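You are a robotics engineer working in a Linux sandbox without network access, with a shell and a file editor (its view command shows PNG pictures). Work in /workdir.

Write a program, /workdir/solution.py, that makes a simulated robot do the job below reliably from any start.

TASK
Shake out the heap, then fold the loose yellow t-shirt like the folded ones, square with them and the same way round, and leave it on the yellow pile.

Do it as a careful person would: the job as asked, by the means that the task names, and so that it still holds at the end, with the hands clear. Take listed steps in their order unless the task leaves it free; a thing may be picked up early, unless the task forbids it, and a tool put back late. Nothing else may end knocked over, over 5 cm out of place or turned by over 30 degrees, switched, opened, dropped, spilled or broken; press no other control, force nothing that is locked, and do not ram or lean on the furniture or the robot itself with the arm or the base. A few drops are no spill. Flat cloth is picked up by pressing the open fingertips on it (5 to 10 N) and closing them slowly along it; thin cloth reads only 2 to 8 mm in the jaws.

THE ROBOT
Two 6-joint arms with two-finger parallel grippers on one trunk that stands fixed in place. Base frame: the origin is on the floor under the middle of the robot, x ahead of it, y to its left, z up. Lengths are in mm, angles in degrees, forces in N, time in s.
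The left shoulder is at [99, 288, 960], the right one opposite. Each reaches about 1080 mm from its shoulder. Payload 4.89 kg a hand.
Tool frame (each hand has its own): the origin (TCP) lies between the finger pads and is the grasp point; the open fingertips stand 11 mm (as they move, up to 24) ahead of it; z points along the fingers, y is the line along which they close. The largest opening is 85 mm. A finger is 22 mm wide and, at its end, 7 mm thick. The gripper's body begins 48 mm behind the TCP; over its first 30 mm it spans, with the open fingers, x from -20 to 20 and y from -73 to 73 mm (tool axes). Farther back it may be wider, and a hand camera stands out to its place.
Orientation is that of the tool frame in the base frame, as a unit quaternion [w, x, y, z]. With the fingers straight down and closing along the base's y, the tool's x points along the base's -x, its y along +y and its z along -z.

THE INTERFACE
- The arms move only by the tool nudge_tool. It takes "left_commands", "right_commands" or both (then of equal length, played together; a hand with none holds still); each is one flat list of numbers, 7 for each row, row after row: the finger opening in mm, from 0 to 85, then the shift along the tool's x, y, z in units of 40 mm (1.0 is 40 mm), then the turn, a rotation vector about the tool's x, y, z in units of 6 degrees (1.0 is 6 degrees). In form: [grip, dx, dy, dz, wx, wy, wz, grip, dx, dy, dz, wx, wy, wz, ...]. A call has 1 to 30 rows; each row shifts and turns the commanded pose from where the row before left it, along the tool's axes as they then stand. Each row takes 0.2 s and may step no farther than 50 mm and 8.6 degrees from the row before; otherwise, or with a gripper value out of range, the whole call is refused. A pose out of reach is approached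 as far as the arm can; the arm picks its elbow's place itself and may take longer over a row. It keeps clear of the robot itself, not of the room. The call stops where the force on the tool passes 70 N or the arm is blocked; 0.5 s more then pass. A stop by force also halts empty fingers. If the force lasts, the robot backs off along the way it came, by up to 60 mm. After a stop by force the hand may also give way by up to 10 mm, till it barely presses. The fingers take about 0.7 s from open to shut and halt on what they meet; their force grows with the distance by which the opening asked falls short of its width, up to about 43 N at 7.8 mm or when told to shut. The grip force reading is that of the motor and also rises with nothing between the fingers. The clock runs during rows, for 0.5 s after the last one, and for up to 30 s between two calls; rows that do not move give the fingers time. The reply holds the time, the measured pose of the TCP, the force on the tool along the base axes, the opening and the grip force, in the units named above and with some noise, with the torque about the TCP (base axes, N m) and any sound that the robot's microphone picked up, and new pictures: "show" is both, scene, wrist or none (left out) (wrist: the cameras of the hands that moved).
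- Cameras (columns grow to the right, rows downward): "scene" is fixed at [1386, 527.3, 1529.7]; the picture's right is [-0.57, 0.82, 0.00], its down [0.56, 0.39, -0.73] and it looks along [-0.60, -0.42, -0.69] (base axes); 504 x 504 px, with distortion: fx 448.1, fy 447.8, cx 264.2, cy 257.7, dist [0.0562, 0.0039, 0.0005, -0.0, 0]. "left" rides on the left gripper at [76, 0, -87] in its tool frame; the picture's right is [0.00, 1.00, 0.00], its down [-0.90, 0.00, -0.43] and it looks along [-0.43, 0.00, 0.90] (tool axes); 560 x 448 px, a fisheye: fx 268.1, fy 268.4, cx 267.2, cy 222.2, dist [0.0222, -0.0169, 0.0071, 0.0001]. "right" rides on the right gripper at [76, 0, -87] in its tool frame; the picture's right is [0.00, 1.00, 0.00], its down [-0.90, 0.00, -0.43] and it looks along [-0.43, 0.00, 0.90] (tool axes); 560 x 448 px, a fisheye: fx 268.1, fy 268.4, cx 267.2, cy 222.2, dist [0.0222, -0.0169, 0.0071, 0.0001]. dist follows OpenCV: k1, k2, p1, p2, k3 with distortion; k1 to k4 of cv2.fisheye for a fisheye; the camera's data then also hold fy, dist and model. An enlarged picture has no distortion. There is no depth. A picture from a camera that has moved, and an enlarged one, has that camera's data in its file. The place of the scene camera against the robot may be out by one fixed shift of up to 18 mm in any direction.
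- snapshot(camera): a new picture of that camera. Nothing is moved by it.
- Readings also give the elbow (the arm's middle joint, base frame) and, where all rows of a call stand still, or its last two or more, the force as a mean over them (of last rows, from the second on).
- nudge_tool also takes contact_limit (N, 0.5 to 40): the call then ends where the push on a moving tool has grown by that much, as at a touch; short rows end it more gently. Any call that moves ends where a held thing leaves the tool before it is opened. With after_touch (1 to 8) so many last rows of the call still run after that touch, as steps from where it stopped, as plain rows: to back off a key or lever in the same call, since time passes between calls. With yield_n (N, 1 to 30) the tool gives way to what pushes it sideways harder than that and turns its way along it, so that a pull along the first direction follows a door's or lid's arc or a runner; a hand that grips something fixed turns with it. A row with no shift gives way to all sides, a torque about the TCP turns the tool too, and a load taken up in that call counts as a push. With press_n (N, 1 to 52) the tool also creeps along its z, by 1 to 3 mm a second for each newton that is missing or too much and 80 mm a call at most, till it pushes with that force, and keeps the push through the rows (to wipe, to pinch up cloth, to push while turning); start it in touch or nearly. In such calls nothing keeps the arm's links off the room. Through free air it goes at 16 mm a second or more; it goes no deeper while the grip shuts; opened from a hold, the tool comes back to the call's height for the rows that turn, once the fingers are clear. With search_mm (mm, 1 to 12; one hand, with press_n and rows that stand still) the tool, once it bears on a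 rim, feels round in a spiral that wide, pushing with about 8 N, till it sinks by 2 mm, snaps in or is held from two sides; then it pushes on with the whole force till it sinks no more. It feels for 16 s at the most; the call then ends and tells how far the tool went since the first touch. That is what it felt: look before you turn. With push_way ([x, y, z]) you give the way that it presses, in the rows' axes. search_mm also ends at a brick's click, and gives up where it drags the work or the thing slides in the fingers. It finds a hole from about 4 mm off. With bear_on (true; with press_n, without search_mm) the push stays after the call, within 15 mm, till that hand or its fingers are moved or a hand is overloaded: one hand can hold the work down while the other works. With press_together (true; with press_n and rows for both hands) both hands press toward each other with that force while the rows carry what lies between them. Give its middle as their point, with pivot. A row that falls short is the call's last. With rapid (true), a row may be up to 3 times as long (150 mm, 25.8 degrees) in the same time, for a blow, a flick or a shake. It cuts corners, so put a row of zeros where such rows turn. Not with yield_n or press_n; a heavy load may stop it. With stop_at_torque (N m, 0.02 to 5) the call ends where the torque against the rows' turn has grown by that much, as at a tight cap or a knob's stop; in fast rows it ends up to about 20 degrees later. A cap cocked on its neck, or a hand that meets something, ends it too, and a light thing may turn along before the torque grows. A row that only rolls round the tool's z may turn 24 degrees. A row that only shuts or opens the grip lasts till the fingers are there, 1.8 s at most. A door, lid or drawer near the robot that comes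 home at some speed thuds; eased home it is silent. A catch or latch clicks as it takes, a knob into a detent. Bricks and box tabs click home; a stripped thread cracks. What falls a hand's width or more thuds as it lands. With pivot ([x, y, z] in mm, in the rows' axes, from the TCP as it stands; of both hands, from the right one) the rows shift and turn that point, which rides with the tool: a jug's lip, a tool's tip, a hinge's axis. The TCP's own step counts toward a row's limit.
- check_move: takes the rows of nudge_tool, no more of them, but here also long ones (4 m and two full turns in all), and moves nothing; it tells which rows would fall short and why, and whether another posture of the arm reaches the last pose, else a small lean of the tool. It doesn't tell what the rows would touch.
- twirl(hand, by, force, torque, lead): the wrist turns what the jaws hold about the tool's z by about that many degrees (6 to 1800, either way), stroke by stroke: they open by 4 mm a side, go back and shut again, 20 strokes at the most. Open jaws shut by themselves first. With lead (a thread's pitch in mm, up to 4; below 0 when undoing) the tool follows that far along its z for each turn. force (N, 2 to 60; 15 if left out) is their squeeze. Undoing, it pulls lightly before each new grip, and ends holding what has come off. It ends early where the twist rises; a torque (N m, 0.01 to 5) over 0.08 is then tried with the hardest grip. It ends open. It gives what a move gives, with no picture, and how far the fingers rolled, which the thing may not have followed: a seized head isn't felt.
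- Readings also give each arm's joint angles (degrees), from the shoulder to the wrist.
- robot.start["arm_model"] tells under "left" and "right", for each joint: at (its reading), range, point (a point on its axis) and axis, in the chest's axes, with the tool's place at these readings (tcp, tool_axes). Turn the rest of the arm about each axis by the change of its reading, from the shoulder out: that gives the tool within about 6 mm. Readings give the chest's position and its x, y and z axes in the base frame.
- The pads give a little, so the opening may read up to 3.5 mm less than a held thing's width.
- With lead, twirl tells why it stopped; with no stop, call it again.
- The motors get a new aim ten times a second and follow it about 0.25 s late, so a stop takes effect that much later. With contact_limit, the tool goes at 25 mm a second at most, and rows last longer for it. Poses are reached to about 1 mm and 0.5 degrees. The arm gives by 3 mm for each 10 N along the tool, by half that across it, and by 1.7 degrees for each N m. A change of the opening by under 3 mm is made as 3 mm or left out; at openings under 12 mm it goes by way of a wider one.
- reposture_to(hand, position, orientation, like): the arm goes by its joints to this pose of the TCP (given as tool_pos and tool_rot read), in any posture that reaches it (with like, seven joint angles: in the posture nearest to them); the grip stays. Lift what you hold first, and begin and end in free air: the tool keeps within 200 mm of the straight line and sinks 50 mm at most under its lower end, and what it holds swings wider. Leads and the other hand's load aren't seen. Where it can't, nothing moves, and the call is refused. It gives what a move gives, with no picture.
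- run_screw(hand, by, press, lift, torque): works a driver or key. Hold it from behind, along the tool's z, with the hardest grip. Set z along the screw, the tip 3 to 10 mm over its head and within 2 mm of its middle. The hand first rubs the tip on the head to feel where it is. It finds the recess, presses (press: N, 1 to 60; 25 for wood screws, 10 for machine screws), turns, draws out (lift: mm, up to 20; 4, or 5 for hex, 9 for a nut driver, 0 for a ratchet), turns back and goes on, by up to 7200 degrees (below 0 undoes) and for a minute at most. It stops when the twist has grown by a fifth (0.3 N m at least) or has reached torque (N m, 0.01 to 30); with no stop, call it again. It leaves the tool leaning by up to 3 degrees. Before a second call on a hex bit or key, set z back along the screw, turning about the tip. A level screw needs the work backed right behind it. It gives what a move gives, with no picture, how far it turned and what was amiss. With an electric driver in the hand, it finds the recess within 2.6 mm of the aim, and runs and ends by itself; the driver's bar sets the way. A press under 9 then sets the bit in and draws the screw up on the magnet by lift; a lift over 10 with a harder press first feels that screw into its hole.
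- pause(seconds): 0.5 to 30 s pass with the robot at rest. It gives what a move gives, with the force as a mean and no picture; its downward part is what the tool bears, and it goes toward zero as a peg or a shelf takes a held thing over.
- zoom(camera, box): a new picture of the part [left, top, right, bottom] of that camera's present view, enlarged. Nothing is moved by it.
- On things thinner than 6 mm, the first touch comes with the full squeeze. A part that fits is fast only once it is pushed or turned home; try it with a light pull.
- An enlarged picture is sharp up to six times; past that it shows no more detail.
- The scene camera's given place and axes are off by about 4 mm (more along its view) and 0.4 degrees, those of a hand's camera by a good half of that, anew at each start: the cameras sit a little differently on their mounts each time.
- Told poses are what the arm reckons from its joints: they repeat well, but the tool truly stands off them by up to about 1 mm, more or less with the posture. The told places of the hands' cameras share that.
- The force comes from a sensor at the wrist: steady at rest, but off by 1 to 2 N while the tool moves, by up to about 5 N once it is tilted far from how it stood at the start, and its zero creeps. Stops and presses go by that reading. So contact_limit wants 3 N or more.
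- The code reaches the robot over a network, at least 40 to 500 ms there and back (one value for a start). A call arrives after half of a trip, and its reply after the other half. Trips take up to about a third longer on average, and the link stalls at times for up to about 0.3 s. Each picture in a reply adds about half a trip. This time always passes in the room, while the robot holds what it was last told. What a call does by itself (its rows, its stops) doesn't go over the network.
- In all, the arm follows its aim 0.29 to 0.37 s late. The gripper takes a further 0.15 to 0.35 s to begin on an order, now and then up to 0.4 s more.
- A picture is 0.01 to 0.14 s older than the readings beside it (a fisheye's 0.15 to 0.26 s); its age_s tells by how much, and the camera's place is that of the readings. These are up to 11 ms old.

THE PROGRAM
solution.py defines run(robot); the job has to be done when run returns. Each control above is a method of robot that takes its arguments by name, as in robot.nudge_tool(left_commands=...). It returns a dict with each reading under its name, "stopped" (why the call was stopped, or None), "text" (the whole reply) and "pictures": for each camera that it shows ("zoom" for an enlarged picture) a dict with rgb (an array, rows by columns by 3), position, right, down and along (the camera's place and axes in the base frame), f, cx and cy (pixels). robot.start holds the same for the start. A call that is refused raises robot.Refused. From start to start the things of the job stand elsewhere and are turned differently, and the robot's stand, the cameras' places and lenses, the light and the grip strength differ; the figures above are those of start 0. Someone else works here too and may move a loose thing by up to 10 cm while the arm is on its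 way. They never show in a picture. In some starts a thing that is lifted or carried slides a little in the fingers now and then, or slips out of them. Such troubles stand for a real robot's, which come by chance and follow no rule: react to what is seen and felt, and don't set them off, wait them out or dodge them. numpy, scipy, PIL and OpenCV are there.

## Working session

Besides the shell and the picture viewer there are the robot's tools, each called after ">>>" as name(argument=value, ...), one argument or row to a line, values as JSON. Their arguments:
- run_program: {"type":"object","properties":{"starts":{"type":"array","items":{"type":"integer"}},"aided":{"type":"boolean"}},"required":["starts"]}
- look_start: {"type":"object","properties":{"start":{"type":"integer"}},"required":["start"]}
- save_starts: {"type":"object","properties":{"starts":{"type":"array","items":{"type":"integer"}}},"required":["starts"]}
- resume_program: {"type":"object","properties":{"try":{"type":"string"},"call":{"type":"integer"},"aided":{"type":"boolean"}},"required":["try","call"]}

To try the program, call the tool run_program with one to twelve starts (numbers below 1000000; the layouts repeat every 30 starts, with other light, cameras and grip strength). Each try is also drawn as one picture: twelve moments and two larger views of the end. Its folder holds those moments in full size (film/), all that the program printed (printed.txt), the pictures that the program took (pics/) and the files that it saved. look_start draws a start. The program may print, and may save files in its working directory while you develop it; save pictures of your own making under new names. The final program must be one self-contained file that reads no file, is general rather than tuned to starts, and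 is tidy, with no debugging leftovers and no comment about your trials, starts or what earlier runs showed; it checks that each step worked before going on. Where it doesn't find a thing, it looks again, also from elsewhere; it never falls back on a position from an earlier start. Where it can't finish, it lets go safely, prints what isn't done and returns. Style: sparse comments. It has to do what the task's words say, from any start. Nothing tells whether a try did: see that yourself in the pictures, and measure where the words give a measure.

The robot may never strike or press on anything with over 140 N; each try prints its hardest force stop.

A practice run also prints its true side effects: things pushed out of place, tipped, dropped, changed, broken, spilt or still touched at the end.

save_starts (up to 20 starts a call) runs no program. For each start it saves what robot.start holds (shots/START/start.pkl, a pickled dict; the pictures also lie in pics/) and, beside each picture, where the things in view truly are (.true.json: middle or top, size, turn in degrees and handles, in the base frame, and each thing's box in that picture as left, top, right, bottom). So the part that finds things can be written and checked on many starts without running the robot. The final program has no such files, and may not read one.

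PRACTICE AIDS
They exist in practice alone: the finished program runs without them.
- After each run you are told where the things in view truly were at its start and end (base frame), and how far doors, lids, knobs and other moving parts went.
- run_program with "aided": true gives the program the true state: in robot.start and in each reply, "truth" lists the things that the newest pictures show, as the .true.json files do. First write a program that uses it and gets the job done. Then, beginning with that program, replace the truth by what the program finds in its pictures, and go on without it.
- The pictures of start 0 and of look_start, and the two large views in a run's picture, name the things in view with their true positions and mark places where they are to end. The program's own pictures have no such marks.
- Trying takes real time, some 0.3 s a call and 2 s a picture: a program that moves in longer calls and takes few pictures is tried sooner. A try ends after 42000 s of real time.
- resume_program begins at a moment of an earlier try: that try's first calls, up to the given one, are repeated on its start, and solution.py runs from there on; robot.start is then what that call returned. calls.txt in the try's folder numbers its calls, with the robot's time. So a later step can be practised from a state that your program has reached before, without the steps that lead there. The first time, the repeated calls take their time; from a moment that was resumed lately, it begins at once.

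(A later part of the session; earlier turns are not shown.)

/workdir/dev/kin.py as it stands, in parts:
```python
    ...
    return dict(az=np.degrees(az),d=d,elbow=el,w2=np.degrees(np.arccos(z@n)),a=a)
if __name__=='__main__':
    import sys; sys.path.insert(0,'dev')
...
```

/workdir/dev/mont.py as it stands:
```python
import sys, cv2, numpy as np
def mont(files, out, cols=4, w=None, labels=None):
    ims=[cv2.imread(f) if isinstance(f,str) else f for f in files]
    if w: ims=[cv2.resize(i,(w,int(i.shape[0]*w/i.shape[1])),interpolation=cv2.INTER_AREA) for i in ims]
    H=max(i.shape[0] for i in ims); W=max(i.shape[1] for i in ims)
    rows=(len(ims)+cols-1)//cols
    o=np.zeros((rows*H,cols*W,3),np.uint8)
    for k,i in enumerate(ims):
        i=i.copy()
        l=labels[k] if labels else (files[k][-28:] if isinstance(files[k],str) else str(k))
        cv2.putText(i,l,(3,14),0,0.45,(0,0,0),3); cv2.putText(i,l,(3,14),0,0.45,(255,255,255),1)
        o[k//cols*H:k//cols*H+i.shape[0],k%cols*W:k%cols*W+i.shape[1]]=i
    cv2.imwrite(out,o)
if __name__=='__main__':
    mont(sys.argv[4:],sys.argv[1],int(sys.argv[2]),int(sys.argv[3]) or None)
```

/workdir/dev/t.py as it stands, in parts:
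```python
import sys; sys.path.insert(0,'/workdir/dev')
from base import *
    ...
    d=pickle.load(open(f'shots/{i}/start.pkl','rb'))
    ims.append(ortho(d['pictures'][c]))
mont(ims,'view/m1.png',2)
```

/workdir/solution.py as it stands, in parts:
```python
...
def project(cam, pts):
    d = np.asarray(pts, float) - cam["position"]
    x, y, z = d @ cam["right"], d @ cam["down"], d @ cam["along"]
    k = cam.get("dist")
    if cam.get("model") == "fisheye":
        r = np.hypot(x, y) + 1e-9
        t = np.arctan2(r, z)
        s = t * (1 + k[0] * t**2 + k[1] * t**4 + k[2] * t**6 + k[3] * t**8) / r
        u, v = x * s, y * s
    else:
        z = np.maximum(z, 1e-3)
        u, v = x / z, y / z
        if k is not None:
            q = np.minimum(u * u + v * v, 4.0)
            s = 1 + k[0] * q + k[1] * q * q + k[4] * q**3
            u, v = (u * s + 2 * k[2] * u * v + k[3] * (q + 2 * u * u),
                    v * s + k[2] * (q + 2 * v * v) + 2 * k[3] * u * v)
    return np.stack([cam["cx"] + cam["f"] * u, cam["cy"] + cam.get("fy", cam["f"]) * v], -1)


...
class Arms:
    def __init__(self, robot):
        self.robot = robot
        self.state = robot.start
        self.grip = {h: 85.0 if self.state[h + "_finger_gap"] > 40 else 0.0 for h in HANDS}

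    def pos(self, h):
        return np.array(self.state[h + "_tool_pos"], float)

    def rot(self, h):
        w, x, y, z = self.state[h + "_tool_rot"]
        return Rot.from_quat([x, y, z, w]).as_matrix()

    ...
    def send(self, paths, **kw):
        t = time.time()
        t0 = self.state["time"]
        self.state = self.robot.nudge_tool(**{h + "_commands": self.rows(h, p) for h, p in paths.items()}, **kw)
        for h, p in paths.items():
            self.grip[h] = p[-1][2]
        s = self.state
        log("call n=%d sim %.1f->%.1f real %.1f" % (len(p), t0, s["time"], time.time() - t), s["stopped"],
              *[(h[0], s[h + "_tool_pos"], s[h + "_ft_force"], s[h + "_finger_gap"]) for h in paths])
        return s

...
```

View /workdir/view/m1.png

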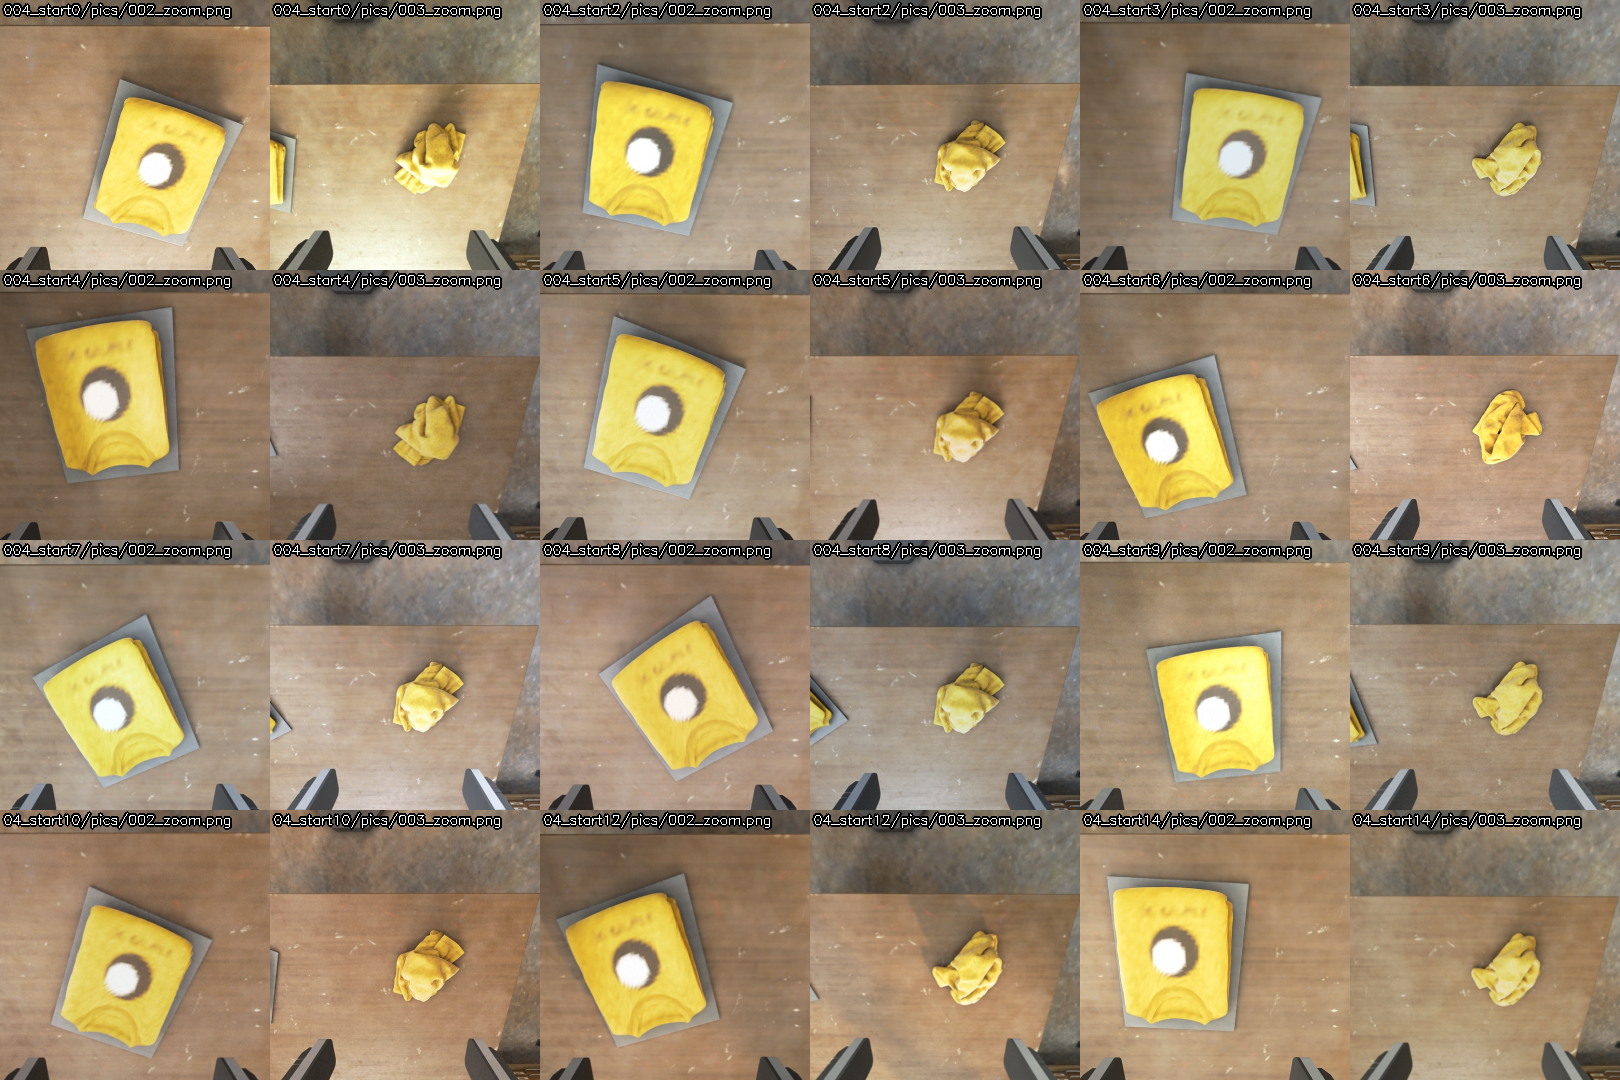

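```bash
cd /workdir && cat > dev/core.py <<'E'
import numpy as np
import cv2
from scipy.spatial.transform import Rotation

HANDS = ("left", "right")
ARM_BASE = {"left": np.array([60.0, 420.0, 960.0]), "right": np.array([60.0, -420.0, 960.0])}
DOWN = np.diag([-1.0, 1.0, -1.0])
X, Y, Z, YAW, LEAN_X, LEAN_Y, GRIP = range(7)
UP = np.array([0, 0, 1.0, 0, 0, 0, 0])


def norm(v):
    return float(np.linalg.norm(v))


def unit(v):
    return np.asarray(v, float) / (norm(v) + 1e-9)


def heading(deg):
    return np.array([np.cos(np.radians(deg)), np.sin(np.radians(deg))])


def azimuth(v):
    return float(np.degrees(np.arctan2(v[1], v[0])))


def across(v):
    return np.array([-v[1], v[0]])


def wrap(deg, period=360.0):
    return (deg + period / 2) % period - period / 2


# ---------------------------------------------------------------- cameras

def project(cam, pts):
    d = np.asarray(pts, float) - cam["position"]
    x, y, z = d @ cam["right"], d @ cam["down"], d @ cam["along"]
    k = cam.get("dist")
    if cam.get("model") == "fisheye":
        r = np.hypot(x, y) + 1e-9
        t = np.arctan2(r, z)
        s = t * (1 + k[0] * t**2 + k[1] * t**4 + k[2] * t**6 + k[3] * t**8) / r
    else:
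        s = 1 / np.maximum(z, 1e-3)
        if k is not None:
            q = np.minimum((x * x + y * y) * s * s, 4.0)
            s = s * (1 + k[0] * q + k[1] * q * q)
    return np.stack([cam["cx"] + cam["f"] * x * s, cam["cy"] + cam.get("fy", cam["f"]) * y * s], -1)


def rays(cam, px):
    px = np.asarray(px, float)
    u, v = (px[..., 0] - cam["cx"]) / cam["f"], (px[..., 1] - cam["cy"]) / cam["f"]
    return u[..., None] * cam["right"] + v[..., None] * cam["down"] + cam["along"]


# ---------------------------------------------------------------- arms

def pose(xy, z, yaw=0.0, lean=(0.0, 0.0), grip=85.0):
    """A pose is the TCP, a turn about the vertical, a lean of the fingers (degrees toward x and y) and an opening."""
    return np.array([xy[0], xy[1], z, yaw, lean[0], lean[1], grip], float)


def moved(q, xy=None, z=None, yaw=None, lean=None, grip=None):
    q = q.copy()
    for where, value in ((slice(0, 2), xy), (Z, z), (YAW, yaw), (slice(4, 6), lean), (GRIP, grip)):
        if value is not None:
            q[where] = value
    return q


def frame(q):
    tilt = cv2.Rodrigues(np.radians([q[LEAN_Y], -q[LEAN_X], 0.0]))[0]
    return tilt @ cv2.Rodrigues(np.radians([0.0, 0.0, q[YAW]]))[0] @ DOWN


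def turn_between(A, B):
    return np.degrees(cv2.Rodrigues(A.T @ B)[0].ravel())


def tip_length(opening):
    return float(np.interp(opening, [0, 20, 40, 60, 85], [23.3, 23.7, 22.0, 18.3, 10.3]))


def arm_shape(hand, q):
    """Stretch of the arm from shoulder to wrist, the last joint's angle, and the arm's middle line."""
    R = frame(q)
    z, base = R[:, 2], ARM_BASE[hand]
    w = q[:3] - 242 * z - base
    az = np.arctan2(w[1], w[0]) + np.sign(base[1]) * np.arcsin(min(1.0, 133.3 / np.hypot(w[0], w[1])))
    e = np.array([np.cos(az), np.sin(az), 0.0])
    a = unit([-z[2] * e[0], -z[2] * e[1], z[0] * e[0] + z[1] * e[1]])
    w4 = w - 99.7 * a
    u, v = w4 @ e, w4[2]
    stretch = np.hypot(u, v)
    rise = np.arctan2(v, u) + np.arccos(np.clip((stretch**2 + 425**2 - 392**2) / (850 * stretch), -1, 1))
    elbow = 425 * (np.cos(rise) * e + [0, 0, np.sin(rise)])
    line = [q[:3], w + base, w4 + base, u * e + [0, 0, v] + base, elbow + base]
    return stretch, np.degrees(np.arctan2(a @ R[:, 1], -a @ R[:, 0])), np.array(line)


def within_reach(hand, q, limit=803.0):
    """The pose, leant outward as far as it takes to reach it."""
    out = unit(q[:2] - ARM_BASE[hand][:2])
    q = q.copy()
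    while arm_shape(hand, q)[0] > limit and q[4:6] @ out < 88:
        q[4:6] += out
    return q


def pinch_pose(hand, xy, z, closing, opening, now_yaw, strict=1.0):
    """Both fingertips on the plane z at xy, closing as nearly along the given direction as reach allows."""
    best = None
    radial = azimuth(np.asarray(xy) - ARM_BASE[hand][:2])
    for yaw in azimuth(closing) + np.arange(-360, 361, 7.5):
        if abs(yaw - radial) > 125:
            continue
        cost = strict * abs(wrap(yaw + 90 - azimuth(closing), 180)) + 0.1 * abs(yaw - now_yaw) + 0.1 * abs(yaw - radial)
        for tilt in range(0, 37 if abs(yaw - radial) < 60 else 1, 4):
            if best is not None and cost + 0.8 * tilt >= best[0]:
                break
            q = pose(xy, z + 9 * np.sin(np.radians(tilt)), yaw, tilt * heading(yaw), opening)
            q[:3] -= tip_length(opening) * frame(q)[:, 2]
            if arm_shape(hand, q)[0] <= 800:
                best = (cost + 0.8 * tilt, q)
                break
    return None if best is None else best[1]


class Arms:
    """Turns key poses into rows and keeps track of the commanded poses."""

    def __init__(self, robot):
        self.robot = robot
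        self.state = robot.start
        self.at = {h: self.measured(h, pose((0, 0), 0)) for h in HANDS}

    def measured(self, hand, like):
        w, x, y, z = self.state[hand + "_tool_rot"]
        R = Rotation.from_quat([x, y, z, w]).as_matrix()
        lean = unit(R[:2, 2]) * np.degrees(np.arccos(np.clip(-R[2, 2], -1, 1)))
        rest = frame(pose((0, 0), 0, 0, lean)).T @ R
        yaw = like[YAW] + wrap(-azimuth(rest[:2, 0]) - like[YAW])
        p = self.state[hand + "_tool_pos"]
        return pose(p, p[2], yaw, lean, like[GRIP])

    def gap(self, hand):
        return self.state[hand + "_finger_gap"]

    def force(self, hand):
        return np.array(self.state[hand + "_ft_force"])

    def path(self, keys, step=48.0, start=None):
        """Rows through the keys; a key maps hands to poses and may set its own "step" or least number of "rows"."""
        now = dict(start or self.at)
        rows = []
        for key in keys:
            a, b = now, {h: key.get(h, now[h]) for h in HANDS}
            longest = key.get("step", step)
            most_turn = 8.3 if longest <= 49 else 16.0

            def between(s):
                return {h: within_reach(h, moved(a[h] + s * (b[h] - a[h]), grip=b[h][GRIP])) if h in key else a[h]
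                        for h in HANDS}

            def size(p, q):
                return max(max(norm(q[h][:3] - p[h][:3]) / longest,
                               norm(turn_between(frame(p[h]), frame(q[h]))) / most_turn) for h in HANDS)

            ends = between(1.0)
            n = int(np.ceil(max(key.get("rows", 1), size(a, ends), *(abs(b[h][YAW] - a[h][YAW]) / most_turn for h in HANDS))))
            todo, s0, last = list(np.arange(n, 0, -1) / n), 0.0, a
            while todo:
                row = between(todo[-1])
                if size(last, row) > 1.02 and todo[-1] - s0 > 1e-3:
                    todo.append((s0 + todo[-1]) / 2)
                else:
                    rows.append(row)
                    s0, last = todo.pop(), row
            now = last
        return rows

    def play(self, rows, **options):
        """Runs the rows; gives the reason if a call was stopped."""
        for first in range(0, len(rows), 30):
            part = rows[first:first + 30]
            commands, rapid = {}, False
            for h in HANDS:
                if all(row[h] is self.at[h] for row in part):
                    continue
                q, flat = self.at[h], []
                for row in part:
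                    R = frame(q)
                    shift, turn = R.T @ (row[h][:3] - q[:3]), turn_between(R, frame(row[h]))
                    rapid |= norm(shift) > 49.9 or norm(turn) > 8.55
                    flat += [row[h][GRIP], *(shift / 40), *(turn / 6)]
                    q = row[h]
                commands[h + "_commands"] = [float(v) for v in flat]
            self.state = self.robot.nudge_tool(**commands, **options, **({"rapid": True} if rapid else {}))
            self.at = dict(part[-1])
            stopped = self.state["stopped"]
            log_call(self, len(part), rapid, options)
            for h in HANDS:
                if h + "_commands" in commands:
                    seen = self.measured(h, self.at[h])
                    seen[:3] -= 0.3 * frame(seen)[:, 2] * (self.force(h) @ frame(seen)[:, 2]) * (norm(self.force(h)) > 5)
                    if stopped or "press_n" in options or (not rapid and norm(seen[:3] - self.at[h][:3]) > 2.5):
                        self.at[h] = seen
            if stopped:
                return stopped
        return None

    def go(self, *keys, step=48.0, **options):
        return self.play(self.path(keys, step), **options)
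E
cat > dev/dbg.py <<'E'


import time, pickle
_T = [time.time(), 0.0]


def log(*a):
    with open("log.txt", "a") as f:
        print(*[np.round(x, 1).tolist() if isinstance(x, np.ndarray) else round(float(x), 2) if isinstance(x, (float, np.floating)) else x for x in a], file=f)


def log_call(A, n, rapid, options):
    s = A.state
    log("  call n=%d%s %s t=%.1f (+%.1f, real %.0f)" % (n, "R" if rapid else "", options or "", s["time"], s["time"] - _T[1], time.time() - _T[0]),
        *["%s %s e%.0f F%s g%.1f" % (h[0], np.round(s[h + "_tool_pos"]).astype(int).tolist(), norm(s[h + "_tool_pos"] - A.at[h][:3]), np.round(s[h + "_ft_force"]).astype(int).tolist(), s[h + "_finger_gap"]) for h in HANDS], s["stopped"] or "")
    extra = [l for l in s["text"].split("\n") if not l.startswith(("left", "right", "time", "chest", "pictures")) and l != s["stopped"]]
    if extra:
        log("   ", extra)
    _T[:] = time.time(), s["time"]


_N = [0]


def keep(tag, reply, **more):
    _N[0] += 1
    truth = {t["name"]: t for t in reply.get("truth") or []}
    t = truth.get("yellow t-shirt")
    log("PIC", _N[0], tag, "t=%s" % reply.get("time"), t and (np.array(t["own_corners"]).astype(int).tolist(), t["neck"], t["lies_open"], t["top_z"]))
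    pics = {k: dict(v, rgb=cv2.imencode(".png", v["rgb"])[1]) for k, v in reply["pictures"].items()}
    with open("k%02d_%s.pkl" % (_N[0], tag), "wb") as f:
        pickle.dump(dict(pictures=pics, truth=reply.get("truth"), **more), f)
E
cat > dev/mock.py <<'E'
"""Crude single-layer cloth + kinematic robot, to catch bugs and reach errors."""
import sys, os, pickle, time, importlib.util
import numpy as np, cv2, scipy.sparse as sp
from scipy.spatial.transform import Rotation as Rot
sys.path.insert(0,'/workdir/dev')
import core as C
HALF=np.array([(170,0),(170,290),(215,270),(262,370),(170,420),(70,450),(0,430)],float)
try:
    from shape import HALF
except ImportError: pass
OUT=np.vstack([HALF,HALF[::-1]*[-1,1]])
class Cloth:
    def __init__(s,h=20.):
        U,V=np.meshgrid(np.arange(-15,16)*h,np.arange(0,28)*h,indexing='ij')
        o=OUT.astype(np.float32)
        d=np.array([[cv2.pointPolygonTest(o,(float(u),float(v)),True) for u,v in zip(a,b)] for a,b in zip(U,V)])
        ins=d>-h*.55
        P=np.stack([U,V],-1)
        dense=np.vstack([np.linspace(a,b,60) for a,b in zip(OUT,np.roll(OUT,-1,0))])
        for i,j in zip(*np.nonzero(ins&(d<h*.45))): P[i,j]=dense[np.argmin(np.linalg.norm(dense-P[i,j],axis=1))]
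        idx=-np.ones(U.shape,int); idx[ins]=np.arange(ins.sum()); s.uv=P[ins]
        for c in OUT: s.uv[np.argmin(np.linalg.norm(s.uv-c,axis=1))]=c
        E=[];W=[]
        pad=np.pad(idx,2,constant_values=-1)
        for (a,b),w in (((1,0),1),((0,1),1),((1,1),.3),((1,-1),.3),((2,0),.004),((0,2),.004)):
            o2=pad[2+a:2+a+idx.shape[0],2+b:2+b+idx.shape[1]]; m=(idx>=0)&(o2>=0)
            E+=list(zip(idx[m],o2[m])); W+=[w]*m.sum()
        E=np.array(E); s.W=np.array(W)*4e5; n=len(s.uv)
        s.D=sp.csr_matrix((np.r_[np.ones(len(E)),-np.ones(len(E))],(np.r_[np.arange(len(E)),np.arange(len(E))],E.T.ravel())),shape=(len(E),n))
        s.L0=np.linalg.norm(s.D@s.uv,axis=1); s.DtW=(s.D.T@sp.diags(s.W)).tocsr(); s.K=(s.DtW@s.D).toarray()
        T=[]
        for i in range(idx.shape[0]-1):
            for j in range(idx.shape[1]-1):
                q=[k for k in (idx[i,j],idx[i+1,j],idx[i+1,j+1],idx[i,j+1]) if k>=0]
                if len(q)>=3: T.append(q[:3])
                if len(q)==4: T.append([q[0],q[2],q[3]])
        s.T=np.array(T); s.x=np.c_[s.uv,np.zeros(n)]; s.v=np.zeros((n,3)); s.pins={}; s.dt=0.01; s.factor(); s.lam=np.zeros((n,3)); s.rise=np.zeros(n)
    def factor(s):
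        A=s.K+np.eye(len(s.x))/s.dt**2
        for ids,_ in s.pins.values(): A[ids,ids]+=1e7
        s.Ai=np.linalg.inv(A).astype(np.float64)
    def step(s,tools,floor):
        dt=s.dt; y=s.x+dt*s.v*0.97+[0,0,-9810*dt*dt]; x=y+s.lam; zf=floor(s.x)
        for it in range(4):
            d=s.D@x; d*=(s.L0/np.sqrt((d*d).sum(1)+1e-9))[:,None]
            b=(y+s.lam)/dt**2+s.DtW@d
            for h,(ids,loc) in s.pins.items():
                p,R=tools[h]; b[ids]+=1e7*(p+loc@R.T)
            x=s.Ai@b
            nz=np.maximum(0,s.lam[:,2]+(zf-x[:,2])); t=s.lam[:,:2]-(x-s.x)[:,:2]
            t*=np.minimum(1,0.6*nz/(np.linalg.norm(t,axis=1)+1e-9))[:,None]
            new=np.c_[t,nz]; x=x+(new-s.lam); s.lam=new
        s.v=(x-s.x)/dt; s.x=x
        s.rise=np.maximum(s.rise*0.999,0); s.rise+=dt*(x[:,2]>zf+15)
def seg_dist(a,b,c,d):
    t=np.linspace(0,1,12)[:,None]
    return np.linalg.norm((a+t*(b-a))[:,None]-(c+t*(d-c))[None],axis=2).min()
class Robot:
    class Refused(Exception): pass
    def __init__(s,start,seed):
        s.rng=np.random.default_rng(seed)
        st=pickle.load(open(f'/workdir/shots/{start}/start.pkl','rb')); s.cams=st['pictures']
        import json
        T=[t for c in ('scene','right') for t in json.load(open(f'/workdir/shots/{start}/pics/000_{c}.true.json'))['things']]
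        t=[t for t in T if t['name'].startswith('folded') and t['centre'][2]>770][0]; s.pile=(np.array(t['centre'][:2]),t['yaw']+90)
        s.tools={h:(np.array(st[h+'_tool_pos']),C.DOWN.copy()) for h in C.HANDS}; s.g={h:85. for h in C.HANDS}; s.t=0; s.calls=0
        s.c=Cloth(); c=s.c; k=s.rng.integers(len(c.x)); c.x=c.x-c.x[k]+[800,340,1300]+s.rng.normal(0,1,c.x.shape)
        c.pins={'x':(np.array([k]),np.zeros((1,3)))}; c.factor()
        for z in np.r_[np.full(150,1300),np.linspace(1300,780,200)]: c.step({'x':(np.array([800,340,z]),np.eye(3))},s.floor)
        c.pins={}; c.factor()
        for i in range(60): c.step({},s.floor)
        s.start=s.reply(None,['scene','left','right']); s.film=[]
    def floor(s,x):
        on=(x[:,0]>597)&(x[:,0]<1400)&(x[:,1]>-580)&(x[:,1]<620)&(x[:,2]>715)
        d=x[:,:2]-s.pile[0]; a=C.heading(s.pile[1])
        pl=(abs(d@a)<115)&(abs(d@C.across(a))<95)&(x[:,2]>770)
        return np.where(pl,790,np.where(on,742,2.))
    def cam(s,name):
        c=dict(s.cams[name])
        if name!='scene':
            p,R=s.tools[name]; c.update(position=p+R@[76,0,-87],right=R@[0,1,0],down=R@[-.902,0,-.431],along=R@[-.431,0,.902])
        return c
    def draw(s,c,shape):
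        im=np.full(shape+(3,),(120,115,110),np.uint8)
        def poly(P,col,n=1):
            P=np.array(P,float)
            if n>1: P=np.vstack([np.linspace(a,b,n) for a,b in zip(P,np.roll(P,-1,0))])
            if n==1 and ((P-c['position'])@c['along']).min()<15: return
            if n>1: P=P[(P-c['position'])@c['along']>15]
            if len(P)>2: cv2.fillPoly(im,[np.clip(C.project(c,P)*16,-1e6,1e6).astype(np.int32)],col,cv2.LINE_8,4)
        poly([(597,-580,740),(1400,-580,740),(1400,620,740),(597,620,740)],(165,125,95),30)
        m,a=s.pile[0],C.heading(s.pile[1]); b=C.across(a)
        def rect(l,w,z): return [(*(m+i*l*a+j*w*b),z) for i,j in ((1,1),(1,-1),(-1,-1),(-1,1))]
        poly(rect(130,110,746),(130,130,135),8)
        for z in (750,765,778): poly(rect(112,94,z),(225,190,45),8)
        for r,o,col in ((42,(0,0),(115,95,85)),(30,(8,-8),(240,235,235))): poly([(*(m+o[0]*a+o[1]*b+r*C.heading(t)),788) for t in range(0,360,20)],col)
        cl=s.c; P=cl.x[cl.T]; N=np.cross(P[:,1]-P[:,0],P[:,2]-P[:,0]); N/=np.linalg.norm(N,axis=1,keepdims=True)+1e-9
        mid=P.mean(1); uv=cl.uv[cl.T].mean(1); fr=((c['position']-mid)*N).sum(1)>0; pr=np.linalg.norm(uv-[0,OUT[:,1].max()-115],axis=1)
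        for k in np.argsort(np.round(mid[:,2]/6)*100+cl.rise[cl.T].mean(1)):
            col=(240,235,235) if fr[k] and pr[k]<28 else (115,95,85) if fr[k] and pr[k]<42 else (225,190,45)
            poly(P[k],tuple(float(v)*(0.75+0.25*abs(N[k,2])) for v in col))
        return cv2.GaussianBlur(im,(3,3),0)
    def reply(s,stopped,cams=()):
        r=dict(stopped=stopped,text='',time=round(s.t,1),pictures={})
        for h,(p,R) in s.tools.items():
            x,y,z,w=Rot.from_matrix(R).as_quat(); held=h in s.c.pins
            r.update({h+'_tool_pos':p.round(1).tolist(),h+'_tool_rot':[w,x,y,z],h+'_ft_force':[0,0,0.],h+'_finger_gap':max(s.g[h],5. if held else 0),h+'_grip_force':28.})
        for n in cams:
            c=s.cam(n); c['rgb']=s.draw(c,s.cams[n]['rgb'].shape[:2]); r['pictures'][n]=c
        x=s.c.x; near=lambda u:x[np.argmin(np.linalg.norm(s.c.uv-u,axis=1))].round().tolist(); su=HALF[np.argmax(HALF[:,0])]
        r['truth']=[dict(name='yellow t-shirt',own_corners=[near(HALF[0]*[-1,1]),near(HALF[0]),near(su),near(su*[-1,1])],neck=near(HALF[-1]),lies_open=0,top_z=x[:,2].max().round(),centre=x.mean(0).tolist())]
        return r
    def snapshot(s,camera): s.t+=.4; return s.reply(None,[camera])
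    def zoom(s,camera,box):
        s.t+=.4; c=s.cam(camera); l,t,r,b=box
        u=(np.array([l,r,l,r,l,r,(l+r)/2,(l+r)/2])-c['cx'])/c['f']; v=(np.array([t,t,b,b,(t+b)/2,(t+b)/2,t,b])-c['cy'])/c['f']
        if camera!='scene': q=np.hypot(u,v); u,v=u*np.tan(q)/q,v*np.tan(q)/q
        f=(560 if camera!='scene' else 504)/max(np.ptp(u),np.ptp(v))
        z={k:c[k] for k in('position','right','down','along')}; z.update(f=f,cx=-u.min()*f,cy=-v.min()*f)
        z['rgb']=s.draw(z,(int(np.ptp(v)*f),int(np.ptp(u)*f))); o=s.reply(None); o['pictures']={'zoom':z}; return o
    def pause(s,seconds):
        for i in range(int(seconds*100)): s.c.step(s.tools,s.floor)
        s.t+=seconds; return s.reply(None)
    def warn(s,*a): print('WARN t=%.1f'%s.t,*a)
    def nudge_tool(s,left_commands=None,right_commands=None,show=None,rapid=False,contact_limit=None,press_n=None,**kw):
        cmd={h:np.reshape(c,(-1,7)) for h,c in (('left',left_commands),('right',right_commands)) if c is not None}
        n=len(list(cmd.values())[0]); assert 1<=n<=30 and all(len(c)==n for c in cmd.values()); k=3 if rapid else 1; s.calls+=1
        assert not(rapid and press_n)
        for c in cmd.values():
            assert np.linalg.norm(c[:,1:4],axis=1).max()*40<=50*k and np.linalg.norm(c[:,4:],axis=1).max()*6<=8.6*k and c[:,0].min()>=0 and c[:,0].max()<=85,c
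        stop=None; said=set()
        def warn(key,*a):
            if key not in said: said.add(key); s.warn(key,*a)
        for i in range(n):
            old=dict(s.tools)
            for h,c in cmd.items():
                p,R=old[h]; g=c[i,0]; tipz=(p+C.tip_length(s.g[h])*R[:,2])
                if g<15 and s.g[h]>=15: s.wide=getattr(s,'wide',{}); 
                if g>=s.g[h] and g>15: s.__dict__.setdefault('wide',{})[h]=g
                if g<10 and s.g[h]>=10:
                    loc=(s.c.x-p)@R; w=s.wide.get(h,85)
                    m=np.nonzero((abs(loc[:,0])<16)&(abs(loc[:,1])<w/2+8)&(loc[:,2]<36)&(loc[:,2]>-30))[0]
                    if len(m):
                        l=loc[m]; l[:,2]=np.minimum(l[:,2],20)-np.maximum(0,15-abs(l[:,1]))*.5; l[:,1]*=.3; s.c.pins[h]=(m,l); s.c.factor()
                if g>15 and h in s.c.pins: del s.c.pins[h]; s.c.factor()
                s.g[h]=g
            for j in range(20):
                for h,c in cmd.items():
                    p,R=old[h]; f=(j+1)/20; s.tools[h]=(p+R@c[i,1:4]*40*f,R@cv2.Rodrigues(np.radians(c[i,4:]*6*f))[0])
                if s.c.pins or abs(s.c.v).max()>8: s.c.step(s.tools,s.floor)
            s.t+=.2; L={}
            for h,(p,R) in s.tools.items():
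                lean=C.unit(R[:2,2])*np.degrees(np.arccos(np.clip(-R[2,2],-1,1))); rest=C.frame(C.pose((0,0),0,0,lean)).T@R
                q=C.pose(p,p[2],-C.azimuth(rest[:2,0]),lean); d,j6,line=C.arm_shape(h,q); cam=p+R@[76,0,-87]; L[h]=(line,cam)
                if d>812 or d<200: warn('reach '+h,round(d),q.round())
                if abs(j6)>165: warn('j6 '+h,round(j6),q.round())
                e=C.unit((line[3]-C.ARM_BASE[h])[:2])
                if abs(R[:2,2]@C.across(e))>.93: warn('singular '+h,q.round())
                if cam[2]<775 and cam[0]>570: warn('camera low '+h,q.round())
                tip=p+C.tip_length(s.g[h])*R[:,2]; fl=s.floor(np.array([[*tip[:2],800.]]))[0]-2
                if contact_limit and h in cmd and tip[2]<fl: s.tools[h]=(p+[0,0,fl-tip[2]],R); stop='stopped: the force on the tool changed by as much as was asked'
                elif tip[2]<fl-5: warn('below surface '+h,tip.round())
            if contact_limit and len(s.c.pins)==2:
                (a,_),(b,_)=s.c.pins.values()
                if np.linalg.norm(s.c.x[a].mean(0)-s.c.x[b].mean(0))>np.linalg.norm(s.c.uv[a].mean(0)-s.c.uv[b].mean(0)): stop='stopped: the force on the tool changed by as much as was asked'
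            rad=(55,58,58,50,28); segs={h:[(l[k]+(l[1]-l[0])*.25*(k==0),l[k+1]) for k in range(4)]+[(cam,cam)] for h,(l,cam) in L.items()}
            gap=min(seg_dist(*a,*b)-ra-rb for a,ra in zip(segs['left'],rad) for b,rb in zip(segs['right'],rad))
            if gap<15: warn('arms close',round(gap),s.tools['left'][0].round(),s.tools['right'][0].round())
            if stop: break
        for j in range(80):
            if s.c.pins or abs(s.c.v).max()>8: s.c.step(s.tools,s.floor)
        s.t+=.9
        top=dict(position=np.array([300,150,1900.]),right=np.array([0,-1,0.]),down=C.unit([-1,0,-.4]),along=C.unit([.4,0,-1]),f=260,cx=140,cy=110)
        im=s.draw(top,(200,280))
        for h,(p,R) in s.tools.items(): cv2.line(im,*[tuple(C.project(top,v).astype(int)) for v in (p,p-200*R[:,2])],(255,0,0) if h=='left' else (0,0,255),2)
        s.film.append((s.t,im[...,::-1]))
        return s.reply(stop,{'both':['scene',*cmd],'scene':['scene'],'wrist':list(cmd)}.get(show,()))
if __name__=='__main__':
    from mont import mont
    start,seed=int(sys.argv[1]),int(sys.argv[2]); d=f'/workdir/mockrun/{seed}'; os.system(f'rm -rf {d}; mkdir -p {d}'); os.chdir(d)
    spec=importlib.util.spec_from_file_location('sol','/workdir/solution.py'); m=importlib.util.module_from_spec(spec); spec.loader.exec_module(m)
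    r=Robot(start,seed); t=time.time()
    try: m.run(r)
    finally:
        print('sim %.0f s, %d calls, real %.0f'%(r.t,r.calls,time.time()-t)); mont([f for _,f in r.film],'film.png',7,230,['%.0f'%t for t,_ in r.film])
E
cat > dev/see.py <<'E'


# ---------------------------------------------------------------- seeing

CELL = 2.0
CORNER = np.array([420.0, -560.0])
GRID = CORNER + CELL * np.stack(np.meshgrid(np.arange(420), np.arange(660), indexing="ij"), -1)


def cell(xy):
    return (np.asarray(xy, float) - CORNER) / CELL


def disc(radius):
    n = 2 * int(round(radius / CELL)) + 1
    return cv2.getStructuringElement(cv2.MORPH_ELLIPSE, (n, n))


def from_above(cam, z):
    """The picture as it falls on the level plane z, over GRID, and which cells it covers."""
    px = project(cam, np.dstack([GRID, np.full(GRID.shape[:2], z)])).astype(np.float32)
    rows, cols = cam["rgb"].shape[:2]
    seen = (px[..., 0] > 1) & (px[..., 0] < cols - 2) & (px[..., 1] > 1) & (px[..., 1] < rows - 2)
    return cv2.remap(cam["rgb"], px[..., 0], px[..., 1], cv2.INTER_LINEAR).astype(np.float32), seen


def yellow_cells(top, seen):
    r, g, b = np.moveaxis(cv2.GaussianBlur(top, (3, 3), 0), -1, 0)
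    score = (np.minimum(r, g) - b) / (g + b + 30)
    table = seen & (GRID[..., 0] > 620) & (GRID[..., 0] < 1100) & (abs(GRID[..., 1]) < 560)
    wood, cloth = np.percentile(score[table], [35, 98.5])
    return seen & (score > wood + 0.42 * max(cloth - wood, 0.25))


def blobs(mask, least=3000.0):
    """Filled connected regions, largest first."""
    mask = cv2.morphologyEx(mask.astype(np.uint8), cv2.MORPH_OPEN, disc(2))
    outlines = cv2.findContours(mask, cv2.RETR_EXTERNAL, cv2.CHAIN_APPROX_NONE)[0]
    outlines = sorted((c for c in outlines if cv2.contourArea(c) * CELL**2 > least), key=cv2.contourArea, reverse=True)
    return [cv2.drawContours(np.zeros_like(mask), [c], -1, 1, -1) > 0 for c in outlines]


def outline(mask):
    c = max(cv2.findContours(mask.astype(np.uint8), cv2.RETR_EXTERNAL, cv2.CHAIN_APPROX_NONE)[0], key=len)
    return CORNER + CELL * c[:, 0, ::-1]


def tip_grasp(mask, tip, inset=24.0):
    """A point a little inside a tip of the outline, and the way the tip points."""
    pts = GRID[mask]
    out = unit(tip - pts[np.linalg.norm(pts - tip, axis=1) < 50].mean(0))
    return tip - inset * out, out
E
cat > dev/exp.py <<'E'


TABLE = 740.0
WATCH = pose((600, -110), 1200, 10, (8, 24))


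class Abort(Exception):
    pass


class Job:
    def __init__(self, robot):
        self.robot, self.arms = robot, Arms(robot)
        self.variant = int(round(robot.start["left_tool_pos"][0] * 10))

    def look(self, hand, tag, scene=True):
        if scene:
            keep(tag + "_scene", self.robot.snapshot(camera="scene"), at=self.arms.at)
        r = self.robot.zoom(camera=hand, box=[90, 40, 450, 330])
        keep(tag, r, at=self.arms.at)
        top, seen = from_above(r["pictures"]["zoom"], TABLE + 4)
        found = [b for b in blobs(yellow_cells(top, seen)) if GRID[b].mean(0)[1] > -60]
        if not found:
            raise Abort("no shirt")
        return found[0]

    def pinch(self, hand, xy, closing, also={}):
        A = self.arms
        q = pinch_pose(hand, xy, TABLE, closing, 60, A.at[hand][YAW])
        if q is None:
            raise Abort("out of reach %s %s" % (hand, xy))
        log("pinch", hand, xy, closing, q)
        over = q + 110 * UP
        way = [{hand: moved(A.at[hand], grip=60), "rows": 3}, {hand: moved(A.at[hand], z=over[Z] + 20, grip=60)}] if A.at[hand][Z] < over[Z] else []
        if self.variant % 2:
            A.go(*way, {hand: over, **also}, {hand: q + 14 * UP}, {hand: q + 1 * UP})
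            q = A.at[hand]
            A.go(*[{hand: moved(q, grip=g)} for g in (60, 60, 30, 0)], press_n=7)
        else:
            side = np.r_[frame(q)[:, 0] * [1, 1, 0], 0, 0, 0, 0]
            shut = [{hand: moved(q + (tip_length(g) - tip_length(60) - 1) * UP + (-1) ** i * 1.6 * side, grip=g)} for i, g in enumerate((60, 45, 30, 15, 0, 0, 0, 0, 0))]
            A.go(*way, {hand: over, **also}, {hand: q + 14 * UP}, {hand: q - 1 * UP}, *shut)

    def shake(self, q):
        return [{**{h: p + dz * UP for h, p in q.items()}, "step": 149} for dz in (-110, 0, -110, 0, 0, 0)]

    def trail(self):
        A = self.arms
        q = A.at["left"]
        high = pose((850, 50), 1340, -25, 60 * heading(-25), 0)
        A.go({"left": q + 30 * UP}, {"left": moved(high, xy=(q[:2] + high[:2]) / 2, z=1150, lean=high[4:6] * 0.6), "right": WATCH}, {"left": high})
        keep("hang", self.robot.snapshot(camera="right"), at=A.at)
        if A.gap("left") < 1:
            raise Abort("empty")
        if self.variant // 2 % 2:
            A.go(*self.shake({"left": A.at["left"]}))
            keep("shaken", self.robot.snapshot(camera="right"), at=A.at)
        A.go({"left": pose((670, 530), 810, -10, (0, 0), 0)}, {"left": pose((655, 590), 790, -10, (0, 0), 0)})
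        mask = self.look("right", "trail")
        edge = outline(mask)
        d = np.linalg.norm(edge - A.at["left"][:2], axis=1)
        log("trail length", d.max())
        return (*tip_grasp(mask, edge[d.argmax()]), d.max())

    def stretch(self, centre, z, span):
        A = self.arms
        def hold(s):
            return {"left": pose((centre[0], centre[1] + s / 2), z, -15, 20 * heading(-15), 0), "right": pose((centre[0], centre[1] - s / 2), z, 35, 35 * heading(35), 0)}
        A.go({h: A.at[h] + 30 * UP for h in HANDS}, hold(span - 25))
        if min(A.gap(h) for h in HANDS) < 1:
            raise Abort("empty")
        A.go({**hold(span + 55), "step": 5}, contact_limit=4)
        span = norm(A.at["left"][:3] - A.at["right"][:3])
        log("span", span)
        keep("stretch", self.robot.snapshot(camera="scene"), at=A.at)
        A.go(hold(span - 12), *self.shake(hold(span - 12)))
        keep("shaken", self.robot.snapshot(camera="scene"), at=A.at)
        return span - 12

    def run(self):
        A = self.arms
        log("variant: press", self.variant % 2, "shake", self.variant // 2 % 2)
        A.go({"left": pose((740, 330), 1100), "right": WATCH})
        mask = self.look("left", "heap", False)
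        edge = outline(mask)
        k = disc(45).astype(np.float32)
        fill = cv2.filter2D(mask.astype(np.float32), -1, k / k.sum())
        xy, out = tip_grasp(mask, edge[fill[tuple(cell(edge).astype(int).T)].argmin()])
        self.pinch("left", xy, across(out))
        xy, out, length = self.trail()
        self.pinch("left", xy, across(out))
        xy, out, length = self.trail()
        self.pinch("right", xy, across(out))
        span = self.stretch((660, 250), 1170, norm(A.at["left"][:3] - A.at["right"][:3]))
        y0 = -30
        A.go({"left": pose((600, y0 + span), 1130, -15, (10, 0), 0), "right": pose((600, y0), 1130, 25, 15 * heading(25), 0)},
             {"left": pose((950, y0 + span), 830, 0, (15, 0), 0), "right": pose((950, y0), 830, 25, 25 * heading(25), 0)},
             {"left": pose((975, y0 + span), 775, 0, (15, 0), 0), "right": pose((975, y0), 775, 25, 25 * heading(25), 0)})
        r = self.robot.snapshot(camera="scene")
        keep("diag_scene", r, at=A.at)
        t = [t for t in r["truth"] if t["name"] == "yellow t-shirt"][0]
        c = np.array(t["own_corners"])
        free = min(HANDS, key=lambda h: np.linalg.norm(c[2:] - A.at[h][:3], axis=1).min())
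        other = HANDS[free == "left"]
        log("free", free)
        q = A.at[free]
        view = pose((720, 230), 1200, 0, (0, 0)) if free == "left" else pose((640, 120), 1200, 10, (8, 12))
        A.go({free: moved(q, grip=50), "rows": 3}, {free: moved(q + 90 * UP, grip=50)}, {free: view})
        mask = self.look(free, "diag", False)
        edge = outline(mask)
        xy, out = tip_grasp(mask, edge[edge[:, 0].argmin()])
        self.pinch(free, xy, across(out))
        d = norm(A.at["left"][:3] - A.at["right"][:3])
        span = self.stretch((820, 170), 1290, d - 10)
        y0 = 170 - span / 2
        A.go({"left": pose((930, y0 + span), 1250, -5, (55, 0), 0), "right": pose((930, y0), 1250, 25, 65 * heading(25), 0)},
             {"left": pose((660, y0 + span + 60), 950, 0, (10, 0), 0), "right": pose((660, y0 + 60), 950, 15, (10, 0), 0)},
             {"left": pose((520, y0 + span + 60), 785, 0, (0, 0), 0), "right": pose((520, y0 + 60), 785, 0, (0, 0), 0)})
        keep("side_scene", self.robot.snapshot(camera="scene"), at=A.at)
        A.go({**{h: moved(A.at[h], grip=50) for h in HANDS}, "rows": 3}, {h: moved(A.at[h] + 100 * UP, grip=50) for h in HANDS},
             {"left": pose((740, 220), 1250), "right": pose((550, -200), 1100)})
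        self.look("left", "flat")
        keep("near", self.robot.zoom(camera="left", box=[150, 60, 380, 290]), at=A.at)


def run(robot):
    try:
        Job(robot).run()
    except Abort as e:
        print("abort", e)
E
cat > dev/build.sh <<'E'
cd /workdir; cat dev/core.py dev/dbg.py dev/see.py ${1:-dev/exp.py} > solution.py
E
sh dev/build.sh; export OMP_NUM_THREADS=1 OPENBLAS_NUM_THREADS=1; (python3 dev/mock.py 1 1 & python3 dev/mock.py 2 2; wait); cut -c1-170 mockrun/1/log.txt
```

```text
sim 84 s, 25 calls, real 15
sim 84 s, 21 calls, real 15
variant: press 0 shake 1
  call n=5  t=1.9 (+1.9, real 1) l [740, 330, 1100] e0 F[0, 0, 0] g85.0 r [600, -110, 1200] e0 F[0, 0, 0] g85.0 
    ['']
PIC 1 heap t=2.3 ([[771, 391, 742], [817, 373, 742], [777, 327, 742], [842, 407, 742]], [720.0, 466.0, 756.0], 0, np.float64(795.0))
pinch left [901.9, 354.9] [-0.5, 0.8] [901.9, 354.9, 758.3, 33.1, 0.0, 0.0, 60.0]
  call n=18  t=6.8 (+4.9, real 1) l [900, 354, 762] e0 F[0, 0, 0] g5.0 r [600, -110, 1200] e0 F[0, 0, 0] g85.0 
    ['']
  call n=16  t=10.9 (+4.1, real 1) l [850, 50, 1340] e0 F[0, 0, 0] g5.0 r [600, -110, 1200] e0 F[0, 0, 0] g85.0 
    ['']
PIC 2 hang t=11.3 ([[867, 54, 981], [928, 26, 1216], [879, 71, 1149], [869, 21, 916]], [929.0, 54.0, 1079.0], 0, np.float64(1354.0))
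  call n=6R  t=13.4 (+2.5, real 0) l [850, 50, 1340] e0 F[0, 0, 0] g5.0 r [600, -110, 1200] e0 F[0, 0, 0] g85.0 
    ['']
PIC 3 shaken t=13.8 ([[884, 45, 981], [912, 18, 1215], [889, 50, 1143], [821, 53, 887]], [905.0, 2.0, 1072.0], 0, np.float64(1354.0))
  call n=18  t=18.3 (+4.9, real 1) l [655, 590, 790] e0 F[0, 0, 0] g5.0 r [600, -110, 1200] e0 F[0, 0, 0] g85.0 
    ['']
PIC 4 trail_scene t=18.7 ([[775, 371, 742], [622, 619, 742], [782, 517, 742], [722, 280, 742]], [806.0, 404.0, 742.0], 0, np.float64(788.0))
PIC 5 trail t=19.1 ([[775, 371, 742], [622, 619, 742], [782, 517, 742], [722, 280, 742]], [806.0, 404.0, 742.0], 0, np.float64(788.0))
trail length 321.29
pinch left [756.0, 309.5] [0.8, 0.6] [756.0, 309.5, 758.3, -54.4, 0.0, -0.0, 60.0]
  call n=25  t=25.0 (+6.7, real 1) l [755, 311, 762] e0 F[0, 0, 0] g5.0 r [600, -110, 1200] e0 F[0, 0, 0] g85.0 
    ['']
  call n=14  t=28.7 (+3.7, real 1) l [850, 50, 1340] e0 F[0, 0, 0] g5.0 r [600, -110, 1200] e0 F[0, 0, 0] g85.0 
    ['']
PIC 6 hang t=29.1 ([[901, 44, 933], [847, -5, 871], [874, 11, 978], [840, 30, 1315]], [881.0, 40.0, 1244.0], 0, np.float64(1354.0))
  call n=6R  t=31.2 (+2.5, real 0) l [850, 50, 1340] e0 F[0, 0, 0] g5.0 r [600, -110, 1200] e0 F[0, 0, 0] g85.0 
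    ['']
PIC 7 shaken t=31.6 ([[873, 23, 931], [864, -2, 873], [878, 6, 979], [840, 29, 1316]], [882.0, 39.0, 1244.0], 0, np.float64(1354.0))
  call n=18  t=36.1 (+4.9, real 1) l [655, 590, 790] e0 F[0, 0, 0] g5.0 r [600, -110, 1200] e0 F[0, 0, 0] g85.0 
    ['']
PIC 8 trail_scene t=36.5 ([[732, 234, 742], [785, 208, 742], [925, 497, 742], [660, 562, 766]], [684.0, 578.0, 742.0], 0, np.float64(788.0))
PIC 9 trail t=36.9 ([[732, 234, 742], [785, 208, 742], [925, 497, 742], [660, 562, 766]], [684.0, 578.0, 742.0], 0, np.float64(788.0))
trail length 404.46
pinch right [768.7, 226.0] [0.8, 0.6] [770.1, 218.7, 760.4, 101.1, -4.6, 23.5, 60.0]
  call n=24  t=42.6 (+6.5, real 1) l [655, 590, 790] e0 F[0, 0, 0] g5.0 r [770, 217, 764] e0 F[0, 0, 0] g5.0 
    ['']
  call n=10  t=45.5 (+2.9, real 1) l [660, 433, 1170] e0 F[0, 0, 0] g5.0 r [660, 67, 1170] e0 F[0, 0, 0] g5.0 
    ['']
  call n=8 {'contact_limit': 4} t=48.0 (+2.5, real 0) l [660, 473, 1170] e0 F[0, 0, 0] g5.0 r [660, 27, 1170] e0 F[0, 0, 0] g5.0 
    ['']
span 446.06
PIC 10 stretch t=48.4 ([[670, 47, 1159], [656, 11, 1149], [693, 256, 882], [680, 469, 1134]], [685.0, 436.0, 1079.0], 0, np.float64(1174.0))
  call n=7R  t=50.7 (+2.7, real 0) l [660, 467, 1170] e0 F[0, 0, 0] g5.0 r [660, 33, 1170] e0 F[0, 0, 0] g5.0 
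    ['']
PIC 11 shaken t=51.1 ([[670, 53, 1159], [656, 17, 1149], [685, 260, 875], [684, 463, 1140]], [680.0, 435.0, 1077.0], 0, np.float64(1174.0))
  call n=15  t=55.0 (+4.3, real 1) l [975, 404, 775] e0 F[0, 0, 0] g5.0 r [975, -30, 775] e0 F[0, 0, 0] g5.0 
    ['']
PIC 12 diag_scene t=55.4 ([[986, -13, 761], [966, -47, 756], [741, 192, 742], [999, 403, 745]], [935.0, 372.0, 742.0], 0, np.float64(777.0))
free left
  call n=15  t=59.3 (+4.3, real 1) l [720, 230, 1200] e0 F[0, 0, 0] g85.0 r [975, -30, 775] e0 F[0, 0, 0] g5.0 
    ['']
PIC 13 diag t=59.7 ([[986, -13, 761], [966, -47, 756], [735, 187, 742], [1023, 358, 742]], [943.0, 345.0, 742.0], 0, np.float64(779.0))
pinch left [757.6, 190.1] [0.2, -1.0] [757.6, 190.1, 758.3, 10.0, 0.0, 0.0, 60.0]
  call n=20  t=64.6 (+5.3, real 1) l [756, 190, 762] e0 F[0, 0, 0] g5.0 r [975, -30, 775] e0 F[0, 0, 0] g5.0 
    ['']
  call n=12  t=67.9 (+3.3, real 1) l [820, 308, 1290] e0 F[0, 0, 0] g5.0 r [820, 32, 1290] e0 F[0, 0, 0] g5.0 
    ['']
  call n=8 {'contact_limit': 4} t=70.4 (+2.5, real 1) l [820, 348, 1290] e0 F[0, 0, 0] g5.0 r [820, -8, 1290] e0 F[0, 0, 0] g5.0 
    ['']
span 355.55
PIC 14 stretch t=70.8 ([[830, 12, 1279], [816, -24, 1269], [800, 345, 1279], [835, 110, 879]], [844.0, 304.0, 1053.0], 0, np.float64(1284.0))
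  call n=7R  t=73.1 (+2.7, real 1) l [820, 342, 1290] e0 F[0, 0, 0] g5.0 r [820, -2, 1290] e0 F[0, 0, 0] g5.0 
    ['']
PIC 15 shaken t=73.5 ([[830, 18, 1279], [816, -18, 1269], [800, 339, 1279], [832, 109, 877]], [844.0, 301.0, 1052.0], 0, np.float64(1284.0))
  call n=19  t=78.2 (+5.1, real 1) l [520, 402, 785] e0 F[0, 0, 0] g5.0 r [520, 58, 785] e0 F[0, 0, 0] g5.0 
    ['']
PIC 16 side_scene t=78.6 ([[530, 69, 765], [498, 46, 775], [499, 394, 780], [880, 134, 742]], [721.0, 355.0, 742.0], 0, np.float64(783.0))
  call n=16  t=82.7 (+4.5, real 1) l [740, 220, 1250] e0 F[0, 0, 0] g85.0 r [550, -200, 1100] e0 F[0, 0, 0] g85.0 
    ['']
PIC 17 flat_scene t=83.1 ([[630, 150, 742], [607, 107, 742], [521, 318, 682], [671, 317, 742]], [614.0, 376.0, 761.0], 0, np.float64(766.0))
PIC 18 flat t=83.5 ([[630, 150, 742], [607, 107, 742], [521, 318, 682], [671, 317, 742]], [614.0, 376.0, 761.0], 0, np.float64(766.0))
PIC 19 near t=83.9 ([[630, 150, 742], [607, 107, 742], [521, 318, 682], [671, 317, 742]], [614.0, 376.0, 761.0], 0, np.float64(766.0))
```

```bash
cd /workdir && cat > dev/util.py <<'E'
import sys, json, glob, pickle, importlib.util, numpy as np, cv2
sys.path.insert(0,'/workdir/dev')
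from mont import mont
def sol(p='/workdir/solution.py'):
    spec=importlib.util.spec_from_file_location('sol',p); m=importlib.util.module_from_spec(spec); spec.loader.exec_module(m); return m
def load_png(p):
    c={k:(np.array(v) if isinstance(v,list) else v) for k,v in json.load(open(p[:-4]+'.json')).items()}
    c['rgb']=np.ascontiguousarray(cv2.imread(p)[...,::-1]); return c
def load_k(p):
    d=pickle.load(open(p,'rb'))
    for c in d['pictures'].values(): c['rgb']=cv2.imdecode(c['rgb'],1)
    d['cam']=list(d['pictures'].values())[0]
    d['shirt']=([t for t in d.get('truth') or [] if t['name']=='yellow t-shirt'] or [None])[0]
    return d
def upright(im):
    return np.ascontiguousarray(im[::-1,::-1])
E
cat > dev/t.py <<'E'
from util import *
S=sol(); ims=[]
for s in (0,2,4,5,6,12):
    c=load_png(f'/workdir/runs/004_start{s}/pics/003_zoom.png')
    top,seen=S.from_above(c,744); m=S.yellow_cells(top,seen)
    im=top[...,::-1].astype(np.uint8).copy()
    for b in S.blobs(m): cv2.drawContours(im,cv2.findContours(b.astype(np.uint8),0,1)[0],-1,(255,0,0),1)
    ims.append(upright(im[60:330,200:600]))
mont(ims,'/workdir/view/m1.png',3)
E
python3 dev/t.py; python3 dev/mont.py view/m2.png 1 1200 view/m1.png mockrun/2/film.png
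```

```text
(no output)
```

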